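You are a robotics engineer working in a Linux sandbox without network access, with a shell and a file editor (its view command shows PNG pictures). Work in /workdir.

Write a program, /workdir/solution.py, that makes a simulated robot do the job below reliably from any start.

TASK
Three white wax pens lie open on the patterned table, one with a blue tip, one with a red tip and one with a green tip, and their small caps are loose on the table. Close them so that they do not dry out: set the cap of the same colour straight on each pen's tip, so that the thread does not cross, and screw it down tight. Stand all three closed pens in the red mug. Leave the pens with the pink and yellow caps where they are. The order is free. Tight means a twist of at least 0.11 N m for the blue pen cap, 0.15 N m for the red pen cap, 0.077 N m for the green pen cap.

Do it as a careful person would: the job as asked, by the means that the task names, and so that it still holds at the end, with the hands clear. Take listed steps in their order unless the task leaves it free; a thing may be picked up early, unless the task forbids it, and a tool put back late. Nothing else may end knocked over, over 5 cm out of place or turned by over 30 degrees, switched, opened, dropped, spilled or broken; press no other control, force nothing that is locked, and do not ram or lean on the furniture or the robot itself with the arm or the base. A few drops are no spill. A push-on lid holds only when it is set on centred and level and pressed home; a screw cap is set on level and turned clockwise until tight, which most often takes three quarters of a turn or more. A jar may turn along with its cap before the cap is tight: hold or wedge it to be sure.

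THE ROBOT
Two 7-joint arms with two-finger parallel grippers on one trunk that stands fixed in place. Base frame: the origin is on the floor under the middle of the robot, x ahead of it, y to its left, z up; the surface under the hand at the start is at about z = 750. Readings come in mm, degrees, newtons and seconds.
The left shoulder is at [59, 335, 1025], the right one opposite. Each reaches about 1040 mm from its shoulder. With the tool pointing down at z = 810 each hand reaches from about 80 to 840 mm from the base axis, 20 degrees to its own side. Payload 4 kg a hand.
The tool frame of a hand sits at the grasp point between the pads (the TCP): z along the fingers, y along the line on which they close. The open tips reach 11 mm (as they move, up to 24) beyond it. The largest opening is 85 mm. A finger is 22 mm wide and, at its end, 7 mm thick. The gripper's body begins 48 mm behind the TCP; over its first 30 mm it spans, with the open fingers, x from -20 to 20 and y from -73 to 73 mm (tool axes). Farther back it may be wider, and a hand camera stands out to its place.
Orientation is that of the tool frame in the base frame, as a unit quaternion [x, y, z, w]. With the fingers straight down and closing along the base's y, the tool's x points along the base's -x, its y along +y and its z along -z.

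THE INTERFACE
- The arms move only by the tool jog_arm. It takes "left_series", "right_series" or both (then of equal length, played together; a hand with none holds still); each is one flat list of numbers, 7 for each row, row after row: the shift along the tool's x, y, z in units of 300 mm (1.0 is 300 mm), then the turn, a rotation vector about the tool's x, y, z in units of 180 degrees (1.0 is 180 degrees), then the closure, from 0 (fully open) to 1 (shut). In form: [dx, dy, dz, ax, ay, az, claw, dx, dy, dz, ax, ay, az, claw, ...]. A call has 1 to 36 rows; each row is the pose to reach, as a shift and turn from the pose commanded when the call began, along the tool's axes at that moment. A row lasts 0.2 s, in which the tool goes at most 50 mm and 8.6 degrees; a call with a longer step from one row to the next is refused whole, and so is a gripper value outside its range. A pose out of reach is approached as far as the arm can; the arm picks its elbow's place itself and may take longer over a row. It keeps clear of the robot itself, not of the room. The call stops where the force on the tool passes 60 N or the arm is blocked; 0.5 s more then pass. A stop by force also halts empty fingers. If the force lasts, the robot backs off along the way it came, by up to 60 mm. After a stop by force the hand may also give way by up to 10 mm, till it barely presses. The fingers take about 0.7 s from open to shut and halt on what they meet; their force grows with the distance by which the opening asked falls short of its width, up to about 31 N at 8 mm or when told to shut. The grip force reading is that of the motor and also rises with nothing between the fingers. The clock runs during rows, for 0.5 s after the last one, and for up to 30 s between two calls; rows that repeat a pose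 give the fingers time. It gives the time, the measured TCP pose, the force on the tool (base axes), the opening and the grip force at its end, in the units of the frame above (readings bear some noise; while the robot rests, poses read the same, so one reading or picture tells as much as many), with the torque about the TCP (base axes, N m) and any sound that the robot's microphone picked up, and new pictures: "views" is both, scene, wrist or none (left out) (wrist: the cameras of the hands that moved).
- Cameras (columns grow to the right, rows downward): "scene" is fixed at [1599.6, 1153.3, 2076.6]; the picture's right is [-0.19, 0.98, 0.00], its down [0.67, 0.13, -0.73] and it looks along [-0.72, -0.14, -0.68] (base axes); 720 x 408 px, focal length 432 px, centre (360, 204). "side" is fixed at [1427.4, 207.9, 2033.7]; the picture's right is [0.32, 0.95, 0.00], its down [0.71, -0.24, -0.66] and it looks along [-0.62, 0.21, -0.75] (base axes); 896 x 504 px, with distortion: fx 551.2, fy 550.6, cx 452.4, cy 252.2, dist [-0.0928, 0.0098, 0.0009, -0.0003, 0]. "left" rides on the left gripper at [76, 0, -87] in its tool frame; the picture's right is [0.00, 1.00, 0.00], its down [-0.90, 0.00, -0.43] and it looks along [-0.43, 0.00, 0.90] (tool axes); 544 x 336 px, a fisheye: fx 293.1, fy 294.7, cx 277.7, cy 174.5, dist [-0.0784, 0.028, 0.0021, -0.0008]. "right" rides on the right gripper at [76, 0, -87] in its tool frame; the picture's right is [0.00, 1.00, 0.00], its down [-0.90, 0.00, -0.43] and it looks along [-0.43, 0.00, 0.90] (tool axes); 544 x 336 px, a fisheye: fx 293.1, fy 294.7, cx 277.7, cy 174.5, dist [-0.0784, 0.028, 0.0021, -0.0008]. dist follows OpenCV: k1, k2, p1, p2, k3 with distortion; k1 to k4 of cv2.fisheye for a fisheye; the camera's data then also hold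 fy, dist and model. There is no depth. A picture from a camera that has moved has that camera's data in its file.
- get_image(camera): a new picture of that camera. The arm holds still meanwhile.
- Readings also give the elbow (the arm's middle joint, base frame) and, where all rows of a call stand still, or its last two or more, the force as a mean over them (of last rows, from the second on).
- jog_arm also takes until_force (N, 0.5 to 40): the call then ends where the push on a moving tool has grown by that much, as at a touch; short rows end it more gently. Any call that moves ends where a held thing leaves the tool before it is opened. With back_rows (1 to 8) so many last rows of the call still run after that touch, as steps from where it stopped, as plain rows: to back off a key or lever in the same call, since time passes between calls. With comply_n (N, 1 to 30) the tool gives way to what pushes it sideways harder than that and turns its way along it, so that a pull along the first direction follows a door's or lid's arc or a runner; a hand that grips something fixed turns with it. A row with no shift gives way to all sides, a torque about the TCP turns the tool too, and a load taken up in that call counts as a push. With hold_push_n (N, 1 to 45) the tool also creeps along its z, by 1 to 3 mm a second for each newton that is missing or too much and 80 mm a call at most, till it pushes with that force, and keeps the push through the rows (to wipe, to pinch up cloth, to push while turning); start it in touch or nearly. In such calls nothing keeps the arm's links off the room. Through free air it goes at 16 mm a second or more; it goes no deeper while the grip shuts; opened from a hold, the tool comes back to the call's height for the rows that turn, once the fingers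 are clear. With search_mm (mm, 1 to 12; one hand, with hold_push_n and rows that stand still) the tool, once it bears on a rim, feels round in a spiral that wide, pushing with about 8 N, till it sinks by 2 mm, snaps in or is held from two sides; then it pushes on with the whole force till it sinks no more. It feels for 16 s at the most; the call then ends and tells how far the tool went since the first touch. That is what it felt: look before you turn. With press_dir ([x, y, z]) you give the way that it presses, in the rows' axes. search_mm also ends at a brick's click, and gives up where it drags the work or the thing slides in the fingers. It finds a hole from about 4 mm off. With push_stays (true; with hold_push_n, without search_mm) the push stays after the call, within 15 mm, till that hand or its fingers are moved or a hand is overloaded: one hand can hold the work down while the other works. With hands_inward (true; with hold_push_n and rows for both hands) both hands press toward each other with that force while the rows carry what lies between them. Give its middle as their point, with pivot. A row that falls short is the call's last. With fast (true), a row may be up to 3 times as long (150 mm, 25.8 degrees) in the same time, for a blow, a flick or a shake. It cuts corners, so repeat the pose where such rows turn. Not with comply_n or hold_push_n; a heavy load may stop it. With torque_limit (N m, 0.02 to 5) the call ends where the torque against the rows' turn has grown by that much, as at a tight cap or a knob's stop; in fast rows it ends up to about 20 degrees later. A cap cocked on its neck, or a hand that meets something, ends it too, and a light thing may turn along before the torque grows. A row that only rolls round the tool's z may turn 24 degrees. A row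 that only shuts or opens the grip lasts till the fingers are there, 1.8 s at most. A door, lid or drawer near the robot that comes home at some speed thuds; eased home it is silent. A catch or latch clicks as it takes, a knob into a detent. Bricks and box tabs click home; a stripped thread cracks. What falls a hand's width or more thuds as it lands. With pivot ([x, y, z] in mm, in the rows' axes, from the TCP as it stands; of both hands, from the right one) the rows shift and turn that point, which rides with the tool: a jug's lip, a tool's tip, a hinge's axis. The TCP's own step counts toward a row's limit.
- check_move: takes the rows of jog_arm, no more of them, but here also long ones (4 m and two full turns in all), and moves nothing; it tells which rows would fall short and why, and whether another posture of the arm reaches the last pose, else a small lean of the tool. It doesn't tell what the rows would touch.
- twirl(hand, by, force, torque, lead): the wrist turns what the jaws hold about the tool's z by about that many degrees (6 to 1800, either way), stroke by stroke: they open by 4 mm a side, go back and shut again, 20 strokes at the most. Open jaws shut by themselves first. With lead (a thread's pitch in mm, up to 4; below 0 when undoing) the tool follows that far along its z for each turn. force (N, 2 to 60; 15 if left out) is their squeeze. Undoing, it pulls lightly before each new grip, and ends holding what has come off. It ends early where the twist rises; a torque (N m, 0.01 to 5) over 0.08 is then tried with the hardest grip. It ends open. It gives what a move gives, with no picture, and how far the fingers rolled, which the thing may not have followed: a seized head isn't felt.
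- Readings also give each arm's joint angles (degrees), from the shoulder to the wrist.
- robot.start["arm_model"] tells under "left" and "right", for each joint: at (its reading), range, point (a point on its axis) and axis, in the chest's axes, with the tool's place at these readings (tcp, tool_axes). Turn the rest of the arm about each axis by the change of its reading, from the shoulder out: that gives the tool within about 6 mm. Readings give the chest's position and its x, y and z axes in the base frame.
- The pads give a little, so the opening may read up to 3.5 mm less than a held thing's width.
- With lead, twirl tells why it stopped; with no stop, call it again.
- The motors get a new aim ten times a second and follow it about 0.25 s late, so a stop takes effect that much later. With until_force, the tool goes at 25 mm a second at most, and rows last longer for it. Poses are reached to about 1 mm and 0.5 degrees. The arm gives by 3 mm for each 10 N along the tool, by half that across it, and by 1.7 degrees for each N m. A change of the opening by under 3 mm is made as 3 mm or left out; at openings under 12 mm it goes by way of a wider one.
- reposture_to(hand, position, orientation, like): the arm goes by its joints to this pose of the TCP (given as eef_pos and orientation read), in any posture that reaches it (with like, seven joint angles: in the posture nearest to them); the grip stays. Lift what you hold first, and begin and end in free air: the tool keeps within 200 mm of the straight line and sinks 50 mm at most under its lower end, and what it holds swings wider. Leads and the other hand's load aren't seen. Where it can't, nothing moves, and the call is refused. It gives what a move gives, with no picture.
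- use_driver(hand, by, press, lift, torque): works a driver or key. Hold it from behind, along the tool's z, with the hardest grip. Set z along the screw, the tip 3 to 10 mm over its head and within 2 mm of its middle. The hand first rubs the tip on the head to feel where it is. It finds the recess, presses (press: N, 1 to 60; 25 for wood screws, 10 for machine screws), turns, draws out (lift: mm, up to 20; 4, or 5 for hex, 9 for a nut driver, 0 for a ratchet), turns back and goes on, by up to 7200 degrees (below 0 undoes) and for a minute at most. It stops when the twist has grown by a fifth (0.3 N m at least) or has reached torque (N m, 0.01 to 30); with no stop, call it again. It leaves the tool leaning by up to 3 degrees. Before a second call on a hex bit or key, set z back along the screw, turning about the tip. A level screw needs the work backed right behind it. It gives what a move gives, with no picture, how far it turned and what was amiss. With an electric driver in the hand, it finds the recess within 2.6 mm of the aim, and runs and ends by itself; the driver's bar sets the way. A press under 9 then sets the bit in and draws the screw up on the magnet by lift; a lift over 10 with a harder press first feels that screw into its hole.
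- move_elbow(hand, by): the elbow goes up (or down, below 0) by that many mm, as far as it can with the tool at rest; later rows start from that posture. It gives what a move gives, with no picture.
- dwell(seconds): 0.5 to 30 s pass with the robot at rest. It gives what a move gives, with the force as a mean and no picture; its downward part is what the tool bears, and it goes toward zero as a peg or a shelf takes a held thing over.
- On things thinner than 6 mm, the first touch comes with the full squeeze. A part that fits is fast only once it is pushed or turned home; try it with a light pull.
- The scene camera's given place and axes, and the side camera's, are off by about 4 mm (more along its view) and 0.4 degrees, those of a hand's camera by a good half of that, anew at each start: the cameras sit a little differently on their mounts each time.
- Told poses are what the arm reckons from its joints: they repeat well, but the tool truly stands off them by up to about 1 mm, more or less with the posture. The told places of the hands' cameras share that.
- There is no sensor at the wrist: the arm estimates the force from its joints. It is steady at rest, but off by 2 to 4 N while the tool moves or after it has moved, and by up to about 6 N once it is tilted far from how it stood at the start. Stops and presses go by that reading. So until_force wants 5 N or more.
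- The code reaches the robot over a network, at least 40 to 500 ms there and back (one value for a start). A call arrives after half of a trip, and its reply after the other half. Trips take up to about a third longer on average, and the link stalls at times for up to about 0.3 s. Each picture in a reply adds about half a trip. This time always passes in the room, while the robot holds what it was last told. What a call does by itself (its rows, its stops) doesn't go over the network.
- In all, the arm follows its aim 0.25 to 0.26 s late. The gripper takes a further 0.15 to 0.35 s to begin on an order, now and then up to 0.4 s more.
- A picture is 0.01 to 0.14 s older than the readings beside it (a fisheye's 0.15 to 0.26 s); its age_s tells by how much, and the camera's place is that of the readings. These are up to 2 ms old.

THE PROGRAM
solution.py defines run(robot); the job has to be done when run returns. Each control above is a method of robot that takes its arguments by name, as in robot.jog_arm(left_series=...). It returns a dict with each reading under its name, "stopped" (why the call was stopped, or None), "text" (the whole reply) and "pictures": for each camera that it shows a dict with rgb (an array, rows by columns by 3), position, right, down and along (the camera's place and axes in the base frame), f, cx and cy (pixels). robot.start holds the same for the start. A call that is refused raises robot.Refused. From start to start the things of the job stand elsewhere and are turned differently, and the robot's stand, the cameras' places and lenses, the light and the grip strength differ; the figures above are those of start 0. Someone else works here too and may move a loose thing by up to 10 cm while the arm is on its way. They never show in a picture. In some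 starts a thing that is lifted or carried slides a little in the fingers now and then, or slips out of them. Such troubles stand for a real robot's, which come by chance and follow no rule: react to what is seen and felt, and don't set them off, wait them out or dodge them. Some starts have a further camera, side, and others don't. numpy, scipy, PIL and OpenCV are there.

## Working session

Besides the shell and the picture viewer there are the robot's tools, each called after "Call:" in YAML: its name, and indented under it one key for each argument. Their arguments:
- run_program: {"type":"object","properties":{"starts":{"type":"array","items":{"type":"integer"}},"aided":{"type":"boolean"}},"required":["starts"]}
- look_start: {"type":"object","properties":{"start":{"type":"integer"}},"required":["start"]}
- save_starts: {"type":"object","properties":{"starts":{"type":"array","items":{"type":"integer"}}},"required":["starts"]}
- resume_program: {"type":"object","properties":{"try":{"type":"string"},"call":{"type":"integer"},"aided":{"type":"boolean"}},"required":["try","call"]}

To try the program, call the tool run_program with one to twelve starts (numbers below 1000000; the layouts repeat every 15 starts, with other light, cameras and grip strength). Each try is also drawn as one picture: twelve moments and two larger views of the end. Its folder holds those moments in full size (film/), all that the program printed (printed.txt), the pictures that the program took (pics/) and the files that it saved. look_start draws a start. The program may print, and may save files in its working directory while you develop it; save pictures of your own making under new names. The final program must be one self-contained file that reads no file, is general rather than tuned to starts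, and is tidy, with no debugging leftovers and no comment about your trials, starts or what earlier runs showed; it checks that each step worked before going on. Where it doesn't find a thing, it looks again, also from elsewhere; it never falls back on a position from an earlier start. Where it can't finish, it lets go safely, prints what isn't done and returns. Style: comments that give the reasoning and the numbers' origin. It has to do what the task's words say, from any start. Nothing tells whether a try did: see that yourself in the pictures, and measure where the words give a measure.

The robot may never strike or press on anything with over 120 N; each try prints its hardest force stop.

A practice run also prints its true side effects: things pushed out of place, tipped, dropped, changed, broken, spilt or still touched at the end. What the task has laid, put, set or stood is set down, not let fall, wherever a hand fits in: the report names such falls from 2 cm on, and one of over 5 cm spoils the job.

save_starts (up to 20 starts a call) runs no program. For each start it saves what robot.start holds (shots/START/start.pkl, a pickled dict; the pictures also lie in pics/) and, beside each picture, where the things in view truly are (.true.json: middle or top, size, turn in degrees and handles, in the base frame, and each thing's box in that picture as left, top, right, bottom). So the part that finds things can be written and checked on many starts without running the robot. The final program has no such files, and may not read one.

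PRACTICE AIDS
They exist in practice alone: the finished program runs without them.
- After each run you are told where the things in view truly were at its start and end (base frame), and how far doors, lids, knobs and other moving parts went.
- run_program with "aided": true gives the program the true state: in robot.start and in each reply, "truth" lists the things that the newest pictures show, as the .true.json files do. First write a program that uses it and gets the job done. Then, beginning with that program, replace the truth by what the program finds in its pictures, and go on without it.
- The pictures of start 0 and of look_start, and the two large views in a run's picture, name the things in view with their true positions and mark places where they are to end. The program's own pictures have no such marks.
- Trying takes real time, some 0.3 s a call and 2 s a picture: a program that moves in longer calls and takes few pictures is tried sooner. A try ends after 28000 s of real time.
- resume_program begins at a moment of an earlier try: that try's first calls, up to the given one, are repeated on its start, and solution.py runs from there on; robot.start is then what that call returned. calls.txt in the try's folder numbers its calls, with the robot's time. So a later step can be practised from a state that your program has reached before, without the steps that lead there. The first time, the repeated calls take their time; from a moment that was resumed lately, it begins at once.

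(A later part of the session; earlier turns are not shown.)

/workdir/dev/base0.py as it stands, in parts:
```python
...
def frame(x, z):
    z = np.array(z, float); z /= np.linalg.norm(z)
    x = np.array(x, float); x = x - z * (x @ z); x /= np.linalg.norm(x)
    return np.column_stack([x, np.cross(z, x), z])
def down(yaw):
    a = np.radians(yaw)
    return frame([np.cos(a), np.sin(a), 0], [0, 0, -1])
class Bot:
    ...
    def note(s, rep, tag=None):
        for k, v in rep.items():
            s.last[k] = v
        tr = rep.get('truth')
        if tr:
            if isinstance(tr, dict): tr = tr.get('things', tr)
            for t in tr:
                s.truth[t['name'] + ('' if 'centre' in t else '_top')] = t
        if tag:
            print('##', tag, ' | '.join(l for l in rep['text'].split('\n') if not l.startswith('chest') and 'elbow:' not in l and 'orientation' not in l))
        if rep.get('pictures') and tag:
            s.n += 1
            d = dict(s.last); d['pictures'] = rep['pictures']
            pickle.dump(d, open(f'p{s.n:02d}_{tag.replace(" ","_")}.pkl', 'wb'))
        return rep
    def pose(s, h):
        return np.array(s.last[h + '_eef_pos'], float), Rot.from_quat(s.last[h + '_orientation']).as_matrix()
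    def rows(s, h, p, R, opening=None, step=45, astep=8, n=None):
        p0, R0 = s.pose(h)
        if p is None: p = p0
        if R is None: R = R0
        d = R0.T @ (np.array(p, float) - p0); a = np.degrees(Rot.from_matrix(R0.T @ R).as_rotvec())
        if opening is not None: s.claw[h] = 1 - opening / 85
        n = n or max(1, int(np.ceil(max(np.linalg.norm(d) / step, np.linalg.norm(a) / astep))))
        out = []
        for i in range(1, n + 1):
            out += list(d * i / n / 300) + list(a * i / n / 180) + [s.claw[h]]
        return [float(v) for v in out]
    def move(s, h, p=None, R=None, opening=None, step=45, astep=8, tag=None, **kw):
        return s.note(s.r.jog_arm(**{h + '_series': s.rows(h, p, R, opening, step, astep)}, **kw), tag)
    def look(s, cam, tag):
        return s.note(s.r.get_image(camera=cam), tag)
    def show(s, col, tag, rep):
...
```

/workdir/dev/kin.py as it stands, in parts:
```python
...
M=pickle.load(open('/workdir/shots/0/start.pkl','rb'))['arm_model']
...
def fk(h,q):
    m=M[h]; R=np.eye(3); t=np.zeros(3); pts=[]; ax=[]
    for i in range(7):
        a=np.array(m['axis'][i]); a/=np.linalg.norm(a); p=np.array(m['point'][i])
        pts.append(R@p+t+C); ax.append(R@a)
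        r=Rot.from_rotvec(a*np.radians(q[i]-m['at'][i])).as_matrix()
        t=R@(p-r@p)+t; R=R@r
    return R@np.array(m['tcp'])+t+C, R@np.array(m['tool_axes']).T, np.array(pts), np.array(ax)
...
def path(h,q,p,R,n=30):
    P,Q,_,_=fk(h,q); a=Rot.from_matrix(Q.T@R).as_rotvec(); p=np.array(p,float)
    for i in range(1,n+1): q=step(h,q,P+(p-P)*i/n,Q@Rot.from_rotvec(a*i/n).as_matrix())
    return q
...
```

```bash
cd /workdir/dev; cat > t1.py <<'E'
import pickle,glob,numpy as np
from scipy.spatial.transform import Rotation as Rot
from kin import *
np.set_printoptions(precision=2,suppress=True,linewidth=200)
for f in sorted(glob.glob('../runs/002*/p*.pkl'))+[f'../shots/{s}/start.pkl' for s in range(6)]:
    d=pickle.load(open(f,'rb'))
    for h in ('left','right'):
        if h in d['pictures']:
            p=d['pictures'][h]; R=Rot.from_quat(d[h+'_orientation']).as_matrix()
            print(f[-25:],h,R.T@(p['position']-d[h+'_eef_pos']),R.T@p['along']*100,R.T@p['right']*100,p['f'],p['cx'],p['cy'])
print({(tuple(pickle.load(open(f'../shots/{s}/start.pkl','rb'))['pictures'])) for s in range(60)})
print({tuple((p['f'],p['cx'],p['cy'],tuple(p['dist']),p['rgb'].shape) for c,p in pickle.load(open(f'../shots/{s}/start.pkl','rb'))['pictures'].items() if c in('left','right')) for s in range(60)})
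np.set_printoptions(precision=0)
q=[-8.0, 27.2, -37.5, 83.2, 16.7, 75.3, 149.4]
def H(a): return frame([0,0,1],[np.cos(np.radians(a)),np.sin(np.radians(a)),0])
for p,a in [((520,145,870),270),((480,75,870),270),((450,75,870),270),((450,75,870),260),((480,75,870),255),((480,30,870),255)]:
    q0=path('left',q,[p[0],280,900],down(a))
    q1=path('left',q0,[p[0],250,870],H(a)); q2=path('left',q1,p,H(a)); print(p,a,q1,fk('left',q1)[2][3],q2,fk('left',q2)[2][3])
    qr=path('right',M['right']['at'],[p[0],p[1]-15,990],down(a-90)); print('      R',qr)
E
python3 t1.py
```

```text
2_start0/p01_over_pen.pkl left [ 76.17   0.3  -87.15] [-43.12  -0.13  90.22] [ -0.11 100.     0.09] 293.1 277.7 174.5
2_start0/p02_near_pen.pkl left [ 76.38   0.05 -87.35] [-42.99  -0.09  90.28] [  0.02 100.     0.11] 293.1 277.7 174.5
002_start0/p03_at_pen.pkl left [ 76.17   0.1  -87.25] [-43.06  -0.16  90.25] [ -0.11 100.     0.12] 293.1 277.7 174.5
2_start0/p04_grip_pen.pkl left [ 76.07  -0.05 -87.25] [-43.08  -0.06  90.24] [  0.07 100.     0.1 ] 293.1 277.7 174.5
2_start0/p05_lift_pen.pkl left [ 76.57  -0.27 -87.15] [-43.11  -0.01  90.23] [ -0.12 100.    -0.05] 293.1 277.7 174.5
02_start0/p06_upright.pkl left [ 75.67   0.21 -87.2 ] [-42.84   0.19  90.36] [  0.14 100.    -0.15] 293.1 277.7 174.5
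2_start0/p07_over_cap.pkl right [ 75.03  -0.5  -87.25] [-42.93  -0.07  90.32] [ -0.13 100.     0.02] 293.1 277.7 174.5
2_start0/p08_near_cap.pkl right [ 75.18  -0.45 -87.15] [-43.09  -0.03  90.24] [ -0.15 100.    -0.04] 293.1 277.7 174.5
002_start0/p09_at_cap.pkl right [ 75.02  -0.4  -86.85] [-43.1   -0.02  90.24] [ -0.07 100.    -0.02] 293.1 277.7 174.5
2_start0/p10_grip_cap.pkl right [ 74.92  -0.4  -86.85] [-43.07  -0.04  90.25] [ -0.09 100.    -0.01] 293.1 277.7 174.5
2_start0/p11_lift_cap.pkl right [ 75.12  -0.63 -86.95] [-43.08  -0.16  90.24] [ -0.15 100.     0.11] 293.1 277.7 174.5
_start0/p12_lift_cap2.pkl right [ 75.32  -0.83 -87.25] [-43.13  -0.04  90.22] [ -0.05 100.     0.01] 293.1 277.7 174.5
/002_start0/p13_under.pkl left [ 75.84   0.72 -87.2 ] [-43.05  -0.07  90.26] [  0.03 100.     0.1 ] 293.1 277.7 174.5
/002_start0/p14_above.pkl right [ 75.27  -0.8  -87.15] [-43.04  -0.15  90.26] [ -0.14 100.     0.11] 293.1 277.7 174.5
start0/p15_above_left.pkl left [ 75.77   0.44 -87.23] [-42.98   0.07  90.28] [  0.14 100.    -0.01] 293.1 277.7 174.5
../shots/0/start.pkl left [ 76.1  -0.1 -87.2] [-42.98  -0.12  90.29] [ -0.13 100.     0.08] 293.1 277.7 174.5
../shots/0/start.pkl right [ 74.9  -0.9 -87.1] [-43.1   -0.06  90.24] [ -0.12 100.     0.01] 293.1 277.7 174.5
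../shots/1/start.pkl left [ 75.5  -0.7 -87.1] [-43.07   0.01  90.25] [ -0.01 100.    -0.01] 293.1 277.7 174.5
../shots/1/start.pkl right [ 74.73   0.6  -87.25] [-43.06   0.11  90.26] [  0.05 100.    -0.1 ] 293.1 277.7 174.5
../shots/2/start.pkl left [ 75.1    0.15 -87.3 ] [-43.16   0.02  90.21] [ -0.04 100.    -0.04] 293.1 277.7 174.5
../shots/2/start.pkl right [ 76.5   0.5 -86.9] [-43.21  -0.04  90.19] [ -0.07 100.     0.01] 293.1 277.7 174.5
../shots/3/start.pkl left [ 75.8    0.23 -87.3 ] [-42.98   0.07  90.29] [ -0.08 100.    -0.11] 293.1 277.7 174.5
../shots/3/start.pkl right [ 76.1  -1.  -87.2] [-42.94  -0.06  90.31] [ -0.11 100.     0.01] 293.1 277.7 174.5
../shots/4/start.pkl left [ 75.7   0.5 -87. ] [-42.99  -0.05  90.29] [  0.   100.     0.05] 293.1 277.7 174.5
../shots/4/start.pkl right [ 76.03  -0.8  -87.35] [-42.88  -0.09  90.35] [ -0.04 100.     0.07] 293.1 277.7 174.5
../shots/5/start.pkl left [ 76.02  -0.35 -87.55] [-42.91  -0.03  90.33] [  0.14 100.     0.1 ] 293.1 277.7 174.5
../shots/5/start.pkl right [ 75.48  -0.35 -87.35] [-43.05  -0.04  90.25] [  0.02 100.     0.05] 293.1 277.7 174.5
{('scene', 'right', 'left', 'side')}
{((293.1, 277.7, 174.5, (np.float64(-0.0784), np.float64(0.028), np.float64(0.0021), np.float64(-0.0008)), (336, 544, 3)), (293.1, 277.7, 174.5, (np.float64(-0.0784), np.float64(0.028), np.float64(0.0021), np.float64(-0.0008)), (336, 544, 3)))}
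(520, 145, 870) 270 [-52.  83. -45.  86. -33.  72. 137.] [ 313.  661. 1084.] [-44.  84. -49.  94. -38.  57. 142.] [ 353.  628. 1072.]
      R [ 35.  58. -46.  31.  38.  98. 123.]
(480, 75, 870) 270 [-55.  81. -43.  94. -33.  69. 141.] [ 293.  673. 1095.] [-41.  87. -52. 105. -45.  44. 150.] [ 369.  614. 1055.]
      R [ 22.  47. -50.  60.  34.  86. 116.]
(450, 75, 870) 270 [-57.  80. -41.  99. -33.  68. 145.] [ 279.  681. 1104.] [-43.  87. -52. 110. -47.  41. 155.] [ 360.  624. 1053.]
      R [ 22.  44. -51.  66.  33.  84. 113.]
(450, 75, 870) 260 [-50.  79. -39.  90. -30.  79. 141.] [ 319.  651. 1106.] [-36.  83. -47. 100. -41.  56. 147.] [ 391.  583. 1082.]
      R [ 22.  44. -49.  66.  32.  83. 104.]
(480, 75, 870) 255 [-45.  81. -39.  79. -28.  87. 136.] [ 351.  626. 1092.] [-31.  83. -46.  89. -37.  65. 139.] [ 412.  553. 1083.]
      R [ 23.  46. -47.  60.  32.  86. 103.]
(480, 30, 870) 255 [-45.  81. -39.  79. -28.  87. 136.] [ 351.  626. 1092.] [-27.  84. -48.  89. -40.  61. 140.] [ 428.  527. 1076.]
      R [ 16.  42. -48.  68.  31.  82. 105.]
```

```bash
cd /workdir/dev; cat > t2.py <<'E'
import pickle,cv2,numpy as np
ims=[]
for s,h in [(0,'left'),(0,'right'),(9,'left'),(11,'left'),(4,'right'),(6,'left'),(21,'right'),(33,'right')]:
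    im=pickle.load(open(f'../shots/{s}/start.pkl','rb'))['pictures'][h]['rgb'][:,:,::-1]
    ims.append(cv2.resize(np.hstack([im[200:336,70:200],im[200:336,355:485]]),None,fx=3.3,fy=3.3,interpolation=cv2.INTER_NEAREST))
cv2.imwrite('../v/a.png',np.vstack([np.hstack(ims[i:i+2]) for i in range(0,8,2)]))
E
python3 t2.py
cat > t3.py <<'E'
import pickle,cv2,numpy as np,json
def proj(p,X):
    R=np.array([p['right'],p['down'],p['along']]); c=(np.atleast_2d(X)-p['position'])@R.T
    r=np.hypot(c[:,0],c[:,1]); th=np.arctan2(r,c[:,2]); k=p['dist']; td=th*(1+k[0]*th**2+k[1]*th**4+k[2]*th**6+k[3]*th**8)
    return np.c_[p['cx']+p['f']*td*c[:,0]/r,p['cy']+p['fy']*td*c[:,1]/r]
np.set_printoptions(precision=2,suppress=True,linewidth=220)
for s in range(0,60,2):
  d=pickle.load(open(f'../shots/{s}/start.pkl','rb'))
  for h in ('left','right')[s//2%2:][:1]:
    p=d['pictures'][h]; im=p['rgb'].astype(np.float32)
    hsv=cv2.cvtColor(im/255,cv2.COLOR_RGB2HSV)
    c=im[20:200,120:430].reshape(-1,3); hs=hsv[20:200,120:430].reshape(-1,3)
    teal=np.median(c[c[:,0]<0.75*c[:,1]],0); white=np.median(c[(c[:,0]>0.9*c[:,1])],0)
    def hv(c): 
        x=cv2.cvtColor(np.float32([[c]])/255,cv2.COLOR_RGB2HSV)[0,0]; return '%s h%d s%.2f'%(c.astype(int),x[0],x[1])
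    out=f'{s} {h[0]} W{white.astype(int)} T{hv(teal)}'
    for t in sorted(json.load(open(f'../shots/{s}/pics/000_{h}.true.json'))['things'],key=lambda t:t['name']):
        if t['name'] in('green pen cap','blue pen cap','red pen cap'):
            u,v=proj(p,np.array(t['centre'])+[0,0,4])[0].round().astype(int)
            if 4<u<540 and 4<v<330: out+=' '+t['name'][0].upper()+hv(np.median(im[v-3:v+4,u-3:u+4].reshape(-1,3),0))
    print(out)
E
python3 t3.py
```

```text
0 l W[227 213 200] T[ 75 134 120] h165 s0.44 B[ 64 179 212] h193 s0.70 G[ 45 162  92] h144 s0.72 R[225  61  68] h357 s0.73
2 r W[213 207 201] T[ 71 137 130] h173 s0.48 B[ 69 182 222] h195 s0.69 G[ 46 137  86] h146 s0.66
4 l W[205 191 181] T[ 71 120 109] h166 s0.41 B[ 45 139 163] h192 s0.72 G[ 42 141  79] h142 s0.70 R[212  54  63] h356 s0.75
6 r W[232 216 206] T[ 76 136 125] h168 s0.44 B[ 56 169 204] h194 s0.73 G[ 71 165 105] h141 s0.57 R[253  68  78] h356 s0.73
8 l W[229 218 212] T[ 76 137 129] h172 s0.45 B[ 66 182 219] h194 s0.70 G[ 69 166 108] h144 s0.58 R[223  65  75] h356 s0.71
10 r W[221 237 245] T[ 67 147 149] h181 s0.55 B[ 52 193 252] h197 s0.79 G[ 51 167 113] h152 s0.69 R[207  54  73] h352 s0.74
12 l W[244 235 225] T[ 84 150 141] h171 s0.44 B[ 51 192 229] h192 s0.78 G[ 46 164  97] h145 s0.72 R[240  70  81] h356 s0.71
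14 r W[242 222 197] T[ 73 135 115] h160 s0.46 B[ 62 186 210] h189 s0.70 R[185  52  56] h358 s0.72
16 l W[217 222 228] T[ 72 139 139] h179 s0.48 B[ 71 153 195] h200 s0.64 G[ 43 151 103] h153 s0.72 R[208  55  72] h353 s0.74
18 r W[198 194 182] T[ 67 123 111] h167 s0.46 B[40 40 36] h59 s0.10 G[ 63 151  93] h140 s0.58 R[158  43  48] h357 s0.73
20 l W[229 220 213] T[ 79 139 130] h170 s0.43 B[ 53 140 170] h195 s0.69 G[ 39 113  74] h148 s0.65 R[187  54  63] h355 s0.71
22 r W[166 168 160] T[ 66 115 105] h167 s0.43 B[ 47 143 165] h191 s0.72 G[ 64 136  86] h138 s0.53 R[170  50  55] h357 s0.71
24 l W[212 204 198] T[ 70 128 120] h171 s0.45 B[ 55 164 198] h194 s0.72 G[ 51 147  91] h144 s0.65 R[203  57  66] h356 s0.72
26 r W[207 200 198] T[ 65 122 117] h174 s0.47 B[ 68 168 209] h197 s0.67 R[248  74  84] h356 s0.70
28 l W[225 220 204] T[ 80 143 127] h164 s0.44 B[ 41 127 150] h192 s0.73 G[ 48 133  77] h140 s0.64 R[195  46  54] h356 s0.76
30 r W[247 243 240] T[ 90 159 153] h174 s0.43 B[ 67 198 239] h194 s0.72 G[ 92 189 131] h144 s0.51 R[240  70  82] h355 s0.71
32 l W[222 214 204] T[ 78 136 126] h169 s0.43 B[ 33 137 168] h193 s0.80 G[ 41 146  86] h145 s0.72 R[209  56  65] h356 s0.73
34 r W[225 225 224] T[ 74 145 141] h176 s0.49 B[ 62 193 240] h195 s0.74 G[ 49 169 106] h148 s0.71
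36 l W[232 222 211] T[ 84 142 130] h167 s0.41 B[ 35 117 142] h194 s0.75 G[ 51 143  88] h144 s0.64 R[235  76  83] h357 s0.68
38 r W[252 249 248] T[ 88 162 158] h176 s0.46 B[55 53 52] h19 s0.05 G[ 67 188 121] h146 s0.64 R[178  49  59] h355 s0.72
40 l W[227 222 221] T[ 75 137 133] h176 s0.45 B[ 33 120 152] h196 s0.78 G[ 41 113  73] h146 s0.64 R[218  63  76] h354 s0.71
42 r W[212 200 191] T[ 68 123 113] h169 s0.45 B[ 70 173 207] h194 s0.66 G[ 52 143  86] h142 s0.64 R[174  44  52] h356 s0.75
44 l W[200 190 182] T[ 64 117 108] h169 s0.45 B[ 54 145 175] h194 s0.69 G[ 39 121  73] h144 s0.68
46 r W[254 255 251] T[112 179 162] h164 s0.37 B[ 65 172 201] h192 s0.68 G[125 212 145] h133 s0.41 R[244  71  80] h356 s0.71
48 l W[231 229 234] T[ 76 145 147] h181 s0.48 B[126 125 131] h249 s0.05 G[ 44 165 107] h151 s0.73 R[231  79  95] h353 s0.66
50 r W[252 246 243] T[ 80 151 145] h174 s0.47 B[ 64 193 241] h196 s0.73 G[ 44 169 102] h147 s0.74
52 l W[209 203 194] T[ 78 133 122] h167 s0.41 B[ 53 146 167] h191 s0.68 G[ 50 142  85] h142 s0.65 R[209  64  71] h357 s0.69
54 r W[236 231 229] T[ 80 149 144] h175 s0.46 B[ 55 188 230] h194 s0.76 G[ 49 161 101] h147 s0.70 R[182  45  56] h355 s0.75
56 l W[201 187 179] T[ 62 114 105] h169 s0.46 B[ 32 113 139] h194 s0.77 G[ 37 115  68] h143 s0.68 R[202  54  62] h356 s0.73
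58 r W[230 230 248] T[ 80 148 158] h187 s0.49 B[ 66 198 254] h197 s0.74 G[ 81 179 137] h154 s0.55 R[231  58  82] h351 s0.75
```

View /workdir/v/a.png

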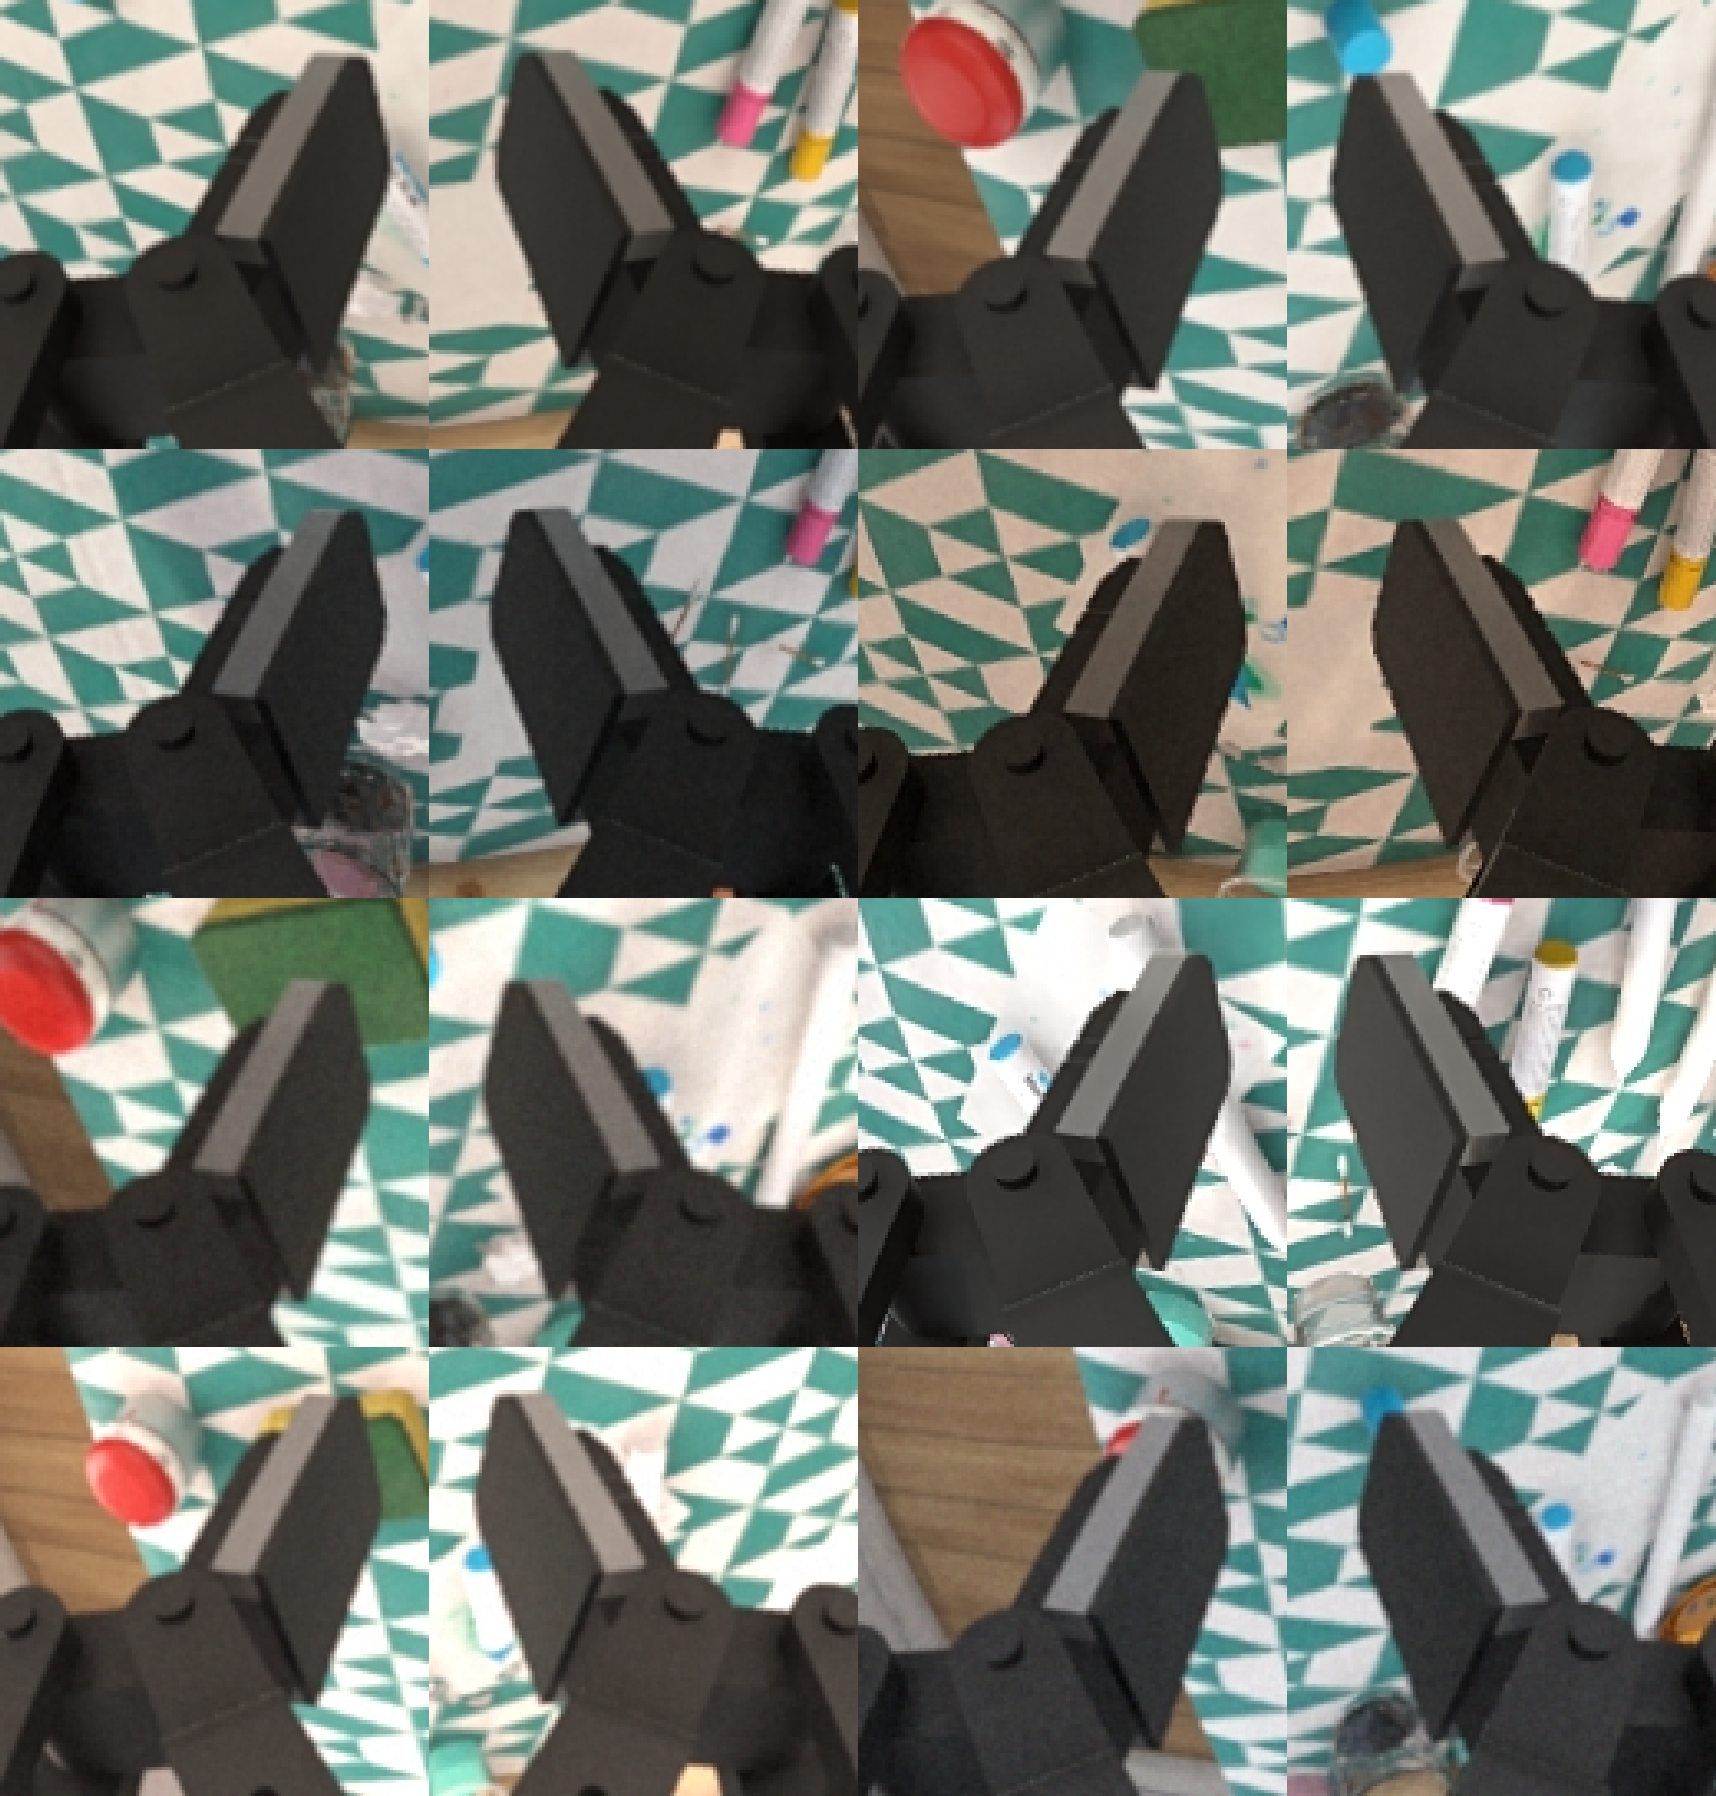

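```bash
cd /workdir/dev; python3 - <<'E'
s=open('base0.py').read()
s=s.replace("        if tag:\n            print('##'","        if rep.get('stopped') or 'reach' in rep['text'] or 'sound' in rep['text']: print('   !!', tag, [l for l in rep['text'].split('\\n') if not l.startswith(('left_', 'right_', 'chest', 'right joints', 'left joints'))])\n        if 0:\n            print('##'")
s=s.replace("        return [float(v) for v in out]","        out += out[-7:]\n        return [float(v) for v in out]")
open('base1.py','w').write(s)
E
cat > e7.py <<'E'
def run(robot):
    b = Bot(robot)
    np.set_printoptions(precision=1, suppress=True)
    def T(n): return np.array(b.truth[n]['centre'])
    def inhand(h, n, tag):
        b.look(h, n.split()[0] + ' ' + tag)
        p, R = b.pose(h); t = b.truth[n]
        print(tag, 't', b.last['t'], n, R.T @ (T(n) - p), t['centre'], t['yaw'], t['tilt'], 'op', b.last[h + '_opening'], b.last[h + '_gripper_force'], b.last[h + '_joint angles'], b.last[h + '_elbow'][2])
    def yawto(h, p, R, **kw):
        p0, R0 = b.pose(h); a = np.degrees(Rot.from_matrix(R0.T @ R).as_rotvec()[2])
        j = b.last[h + '_joint angles'][6]; sg = 1 if h == 'left' else -1
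        a2 = min([a, a - 360, a + 360], key=lambda v: abs(j + sg * v))
        if abs(a2) > 150: b.move(h, (p0 + np.array(p)) / 2, R0 @ Rot.from_rotvec([0, 0, np.radians(a2 / 2)]).as_matrix())
        return b.move(h, p, R, **kw)
    H = frame([0, 0, 1], [np.cos(np.radians(262)), np.sin(np.radians(262)), 0]); W = np.array([480, 60, 870.])
    for k, (col, tq) in enumerate([('blue', 0.11), ('green', 0.077), ('red', 0.15)]):
        P, C = col + ' wax pen', col + ' pen cap'
        b.move('right', [450, -300, 1020], down(180))
        t = 28 if col == 'blue' else 0
        for back in (150, 70, 70):
            yaw = b.truth[P]['yaw'] - 90; ax = down(yaw)[:, 0]
            R = down(yaw) @ Rot.from_rotvec([0, np.radians(t), 0]).as_matrix()
            depth = 23.5 - (9 - 11 * np.sin(np.radians(t))) / np.cos(np.radians(t))
            g = T(P) - 15 * ax - depth * R[:, 2]
            yawto('left', g - back * R[:, 2], R, opening=45)
            inhand('left', P, f'overpen{back}')
        b.move('left', g, R, step=15, until_force=15)
        b.move('left', opening=0); inhand('left', P, 'gripped')
        b.move('left', g + [0, 0, 110]); inhand('left', P, 'lifted')
        y = max(260, T(C)[1] + 200)
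        yawto('left', [480, y + 30, 890], down(262)); inhand('left', P, 'carried')
        b.move('left', [480, y, 870], H); inhand('left', P, 'upright')
        if b.last['left_opening'] < 15: return
        m = np.array(b.truth['mug_top']['top']); d = T(C) - m
        cy = np.degrees(np.arctan2(d[1], d[0])) if np.linalg.norm(d) < 170 else 170
        yawto('right', [*T(C)[:2], 960], down(cy), opening=45); inhand('right', C, 'overcap high')
        b.move('right', [*T(C)[:2], 835], down(cy)); inhand('right', C, 'overcap')
        b.move('right', [*T(C)[:2], 783], down(cy), step=15, until_force=15)
        b.move('right', opening=0); inhand('right', C, 'gripped')
        b.move('right', [*T(C)[:2], 930]); inhand('right', C, 'lifted')
        a = H @ np.array([np.cos(np.radians(t)), 0, np.sin(np.radians(t))])
        R = frame(H[:, 1], -a)
        yawto('right', W + 135 * a, R); inhand('right', C, 'carried')
        b.move('left', W - depth * H[:, 2], H); inhand('left', P, 'under')
        if b.last['right_opening'] < 15 or b.last['left_opening'] < 15: return
        for gap in (76, 59):
            b.move('right', b.pose('right')[0] + T(P) + gap * a - T(C), R, step=10); inhand('right', C, f'gap{gap}'); inhand('left', P, f'gap{gap}')
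        b.move('right', b.pose('right')[0] + T(P) + 58 * a - T(C), R)
        b.move('right', b.pose('right')[0] - 13 * a, R, step=2, until_force=7); inhand('left', P, 'on')
        if (T(C) - T(P)) @ a > 50:
            print('   CAUGHT', T(C) - T(P))
            robot.jog_arm(right_series=sum([[min(1, i / 8) * 1.8 * np.cos(i * .785) / 300, min(1, i / 8) * 1.8 * np.sin(i * .785) / 300, 0, 0, 0, 0, 1] for i in range(17)], []) + [0] * 6 + [1])
            b.note(robot.dwell(seconds=0.5)); inhand('left', P, 'wiggled')
            b.move('right', b.pose('right')[0] - ((T(C) - T(P)) @ a - 45) * a, R, step=2, until_force=7); inhand('left', P, 'on')
        print('   offset', (T(C) - T(P)) @ a)
        b.show(col, 'turn', robot.jog_arm(right_series=sum([[0, 0, 3 * v / 360 / 300, 0, 0, v / 180, 1] for v in range(15, 121, 15)], []), views='wrist'))
        b.show(col, 'twirl', robot.twirl(hand='right', by=240, force=30, torque=1.6 * tq, lead=3))
        inhand('left', P, 'tight'); inhand('right', C, 'tight')
        print('   offset', (T(C) - T(P)) @ a)
        b.move('right', b.pose('right')[0] + 30 * a, R, opening=36); inhand('left', P, 'clear'); inhand('right', C, 'clear')
        b.move('right', b.pose('right')[0] - 30 * a, R)
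        b.move('right', opening=0); b.move('left', opening=50); inhand('right', P, 'handed')
        b.move('left', b.pose('left')[0] - 180 * H[:, 2])
        b.move('left', [480, 300, 950], down(262))
        b.move('right', [480, 40, 1020], down(170)); inhand('right', P, 'hang')
        m = np.array(b.truth['mug_top']['top'])
        R = down(170 - 60 * k); spot = m + 21 * R[:, 0] * (1 if k == 1 else -1)
        b.move('right', [*(m - 45 * R[:, 0])[:2], 1010], R); inhand('right', P, 'bymug')
        m = np.array(b.truth['mug_top']['top']); spot = m + 21 * R[:, 0] * (1 if k == 1 else -1); print('   mug', m, spot)
        b.move('right', [*spot[:2], 1010], R)
        L = b.pose('right')[0][2] - T(P)[2] + 55.5
        b.move('right', [*spot[:2], 757 + L - 0.5], R, step=10, until_force=8); inhand('right', P, 'down')
        b.move('right', opening=31); b.move('right', [*spot[:2], 930], R, step=15); inhand('right', P, 'released')
        b.move('right', [*(m - 45 * R[:, 0])[:2], 960], R); inhand('right', P, 'after'); print(b.truth[C])
E
cat base1.py e7.py > ../solution.py
```

```text
(no output)
```

Call:
run_program:
  starts: [7]
  aided: true

```text
start 7: the program ran to its end; ended at 275 s after 161 calls; force stops 0; side effects: pen red/cap on the floor; pen red is still touched; pen green/cap was dropped, not set down; pen blue/cap was dropped, not set down; picture: runs/010_start7/film.png
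truly, at the start (base frame, mm): blue wax pen middle [799.0, 13.0, 761.0], turned 110.0 degrees; mug top [476.0, -366.0, 757.0], turned -65.0 degrees; drying block middle [102.0, 1991.0, 823.0], turned -77.0 degrees; red wax pen middle [485.0, 180.0, 761.0], turned -90.0 degrees; green wax pen middle [485.0, -20.0, 761.0], turned -90.0 degrees; mug middle [484.0, -382.0, 797.0], turned -65.0 degrees; red pen cap middle [460.0, 80.0, 764.0], turned -90.0 degrees; sponge middle [670.0, -370.0, 766.0]; dial middle [670.0, -500.0, 798.0], turned to 0.0 degrees (shut 0.0, open 355.0); kitchen timer middle [670.0, -500.0, 767.0], turned -90.0 degrees; green pen cap middle [460.0, -120.0, 764.0], turned -90.0 degrees; blue pen cap middle [665.0, -140.0, 764.0], turned -90.0 degrees; plain candle middle [779.0, 108.0, 761.0], turned 101.0 degrees; stained paper towel middle [778.0, 37.0, 750.0], its own corners [[896.0, 25.0, 750.0], [738.0, 148.0, 750.0], [661.0, 49.0, 750.0], [819.0, -74.0, 750.0]], 100% lying open; pink wax pen middle [710.0, 450.0, 761.0], turned 84.0 degrees; pink pen cap middle [755.0, 446.0, 761.0], turned 84.0 degrees
truly, at the end (base frame, mm): blue wax pen middle [478.0, 80.0, 761.0], turned 7.0 degrees; mug top [476.0, -366.0, 757.0], turned -65.0 degrees; drying block middle [102.0, 1991.0, 823.0], turned -77.0 degrees; red wax pen middle [480.0, 61.0, 884.0], turned 7.0 degrees; green wax pen middle [412.0, 50.0, 761.0], turned 99.0 degrees; blue pen cap middle [446.0, 7.0, 764.0], turned 66.0 degrees; green pen cap middle [471.0, -7.0, 764.0], turned -79.0 degrees; plain candle middle [779.0, 108.0, 761.0], turned 101.0 degrees; stained paper towel middle [778.0, 37.0, 750.0], its own corners [[896.0, 25.0, 750.0], [738.0, 148.0, 750.0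], [661.0, 49.0, 750.0], [819.0, -74.0, 750.0]], 100% lying open; napkin scrap middle [875.0, 52.0, 750.0], its own corners [[861.0, 55.0, 750.0], [882.0, 39.0, 750.0], [889.0, 48.0, 750.0], [868.0, 65.0, 750.0]], 100% lying open; crumpled tissue middle [873.0, -40.0, 757.0]; gold palette middle [881.0, 195.0, 756.0], turned -90.0 degrees; mug middle [484.0, -382.0, 797.0], turned -65.0 degrees; napkin scrap middle [892.0, -9.0, 750.0], its own corners [[878.0, -4.0, 750.0], [898.0, -22.0, 750.0], [906.0, -13.0, 750.0], [886.0, 5.0, 750.0]], 100% lying open; napkin scrap middle [900.0, 8.0, 750.0], its own corners [[889.0, 8.0, 750.0], [900.0, -2.0, 750.0], [910.0, 8.0, 750.0], [899.0, 19.0, 750.0]], 100% lying open; napkin scrap middle [905.0, 33.0, 750.0], its own corners [[889.0, 33.0, 750.0], [907.0, 17.0, 750.0], [921.0, 33.0, 750.0], [904.0, 49.0, 750.0]], 100% lying open
truly, parts that move: dial turns from 0 (shut) to 355 (open) degrees: 0 at the start, 0 to 0 on the way, 0 at the end
5.4] 1178.1
released t 226.7 green wax pen [391.1  86.4 169.3] [412.0, 50.0, 761.0] 99.0 90 op 30.8 0.1 [39.8, 78.9, 122.6, 105.4, -68.5, 117.4, -175.5] 1100.0
after t 228.8 green wax pen [457.2  80.4 200.3] [412.0, 50.0, 761.0] 99.0 90 op 30.8 0.0 [30.9, 74.1, 120.0, 96.3, -68.6, 116.6, -175.2] 1135.1
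{'name': 'green pen cap', 'centre': [471.0, -7.0, 764.0], 'size': [22.0, 22.0, 28.0], 'yaw': -79.0, 'tilt': 0, 'foot_top_z': [750.0, 778.0]}
overpen150 t 235.5 red wax pen [ 13.9   0.5 163.9] [485.0, 180.0, 761.0] -90.0 90 op 45.1 0.1 [-14.1, 39.5, -55.3, 91.9, 34.5, 67.4, 131.3] 1352.9
overpen70 t 237.6 red wax pen [14.8 -0.9 84.6] [485.0, 180.0, 761.0] -90.0 90 op 45.1 0.1 [-11.6, 45.0, -50.0, 98.3, 40.8, 56.4, 126.1] 1326.0
overpen70 t 239.5 red wax pen [16.  -0.3 85. ] [485.0, 180.0, 761.0] -90.0 90 op 45.1 0.0 [-11.5, 45.1, -50.0, 98.1, 40.8, 56.5, 126.2] 1325.1
gripped t 245.8 red wax pen [14.5 -0.3 13.9] [485.0, 179.0, 761.0] -90.0 90 op 21.6 43.6 [-8.6, 51.3, -44.3, 101.3, 46.9, 47.6, 121.3] 1292.0
lifted t 248.0 red wax pen [14.2  0.1 14.1] [486.0, 180.0, 872.0] -90.0 90 op 21.6 43.7 [-13.2, 42.0, -52.7, 95.3, 36.9, 61.7, 129.0] 1341.1
carried t 251.9 red wax pen [14.4  0.4 13.6] [478.0, 276.0, 876.0] -8.0 90 op 21.6 43.4 [-17.8, 30.2, -33.1, 103.7, 20.2, 52.1, 73.8] 1389.9
upright t 255.9 red wax pen [14.3 -0.3 13.6] [479.0, 246.0, 884.0] 7.0 0 op 21.6 43.7 [-56.9, 90.0, -57.9, 84.5, -13.5, 74.4, 123.0] 1031.1
overcap high t 259.3 red pen cap [ -3.    0.4 276.4] [248.0, -55.0, 685.0] -135.0 61 op 44.9 0.0 [105.1, 69.1, 124.8, 114.5, -54.4, 110.0, -167.4] 1170.1
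overcap t 261.6 red pen cap [  1.4  -0.4 149.5] [248.0, -55.0, 685.0] -135.0 61 op 44.9 0.0 [105.0, 79.1, 110.3, 126.3, -69.0, 99.3, -164.9] 1099.0
gripped t 267.2 red pen cap [-0.5  0.  98.2] [248.0, -55.0, 685.0] -135.0 61 op 0.0 35.7 [104.9, 84.9, 104.5, 129.2, -77.0, 97.9, -164.5] 1056.1
lifted t 269.7 red pen cap [  0.5  -0.3 244.6] [248.0, -55.0, 685.0] -135.0 61 op 0.0 35.3 [105.8, 70.8, 121.2, 118.4, -57.2, 105.8, -167.7] 1157.9
   !! None ['t: 271.9', 'right hand out of reach, approached as far as the arm can: row 4 (row 4: joint 6, 7 at its end (1 is at the shoulder); short by 29.0 mm and 0.0 degrees)']
carried t 271.9 red pen cap [119.  -82.6 287.1] [248.0, -55.0, 685.0] -135.0 61 op 0.0 35.2 [85.8, 73.2, 118.9, 89.9, -70.7, 117.6, -175.7] 1140.9
under t 274.6 red wax pen [13.7  0.4 13.3] [480.0, 61.0, 884.0] 7.0 0 op 21.6 43.9 [-42.2, 94.3, -63.9, 95.8, -18.3, 47.5, 125.8] 999.1
```

```bash
cd /workdir/runs; cat $(ls -d 008*)/printed.txt | sed 's/\.0\b//g' | cut -c1-260
```

```text
ls: cannot access '008*': No such file or directory
cat: /printed.txt: No such file or directory
```

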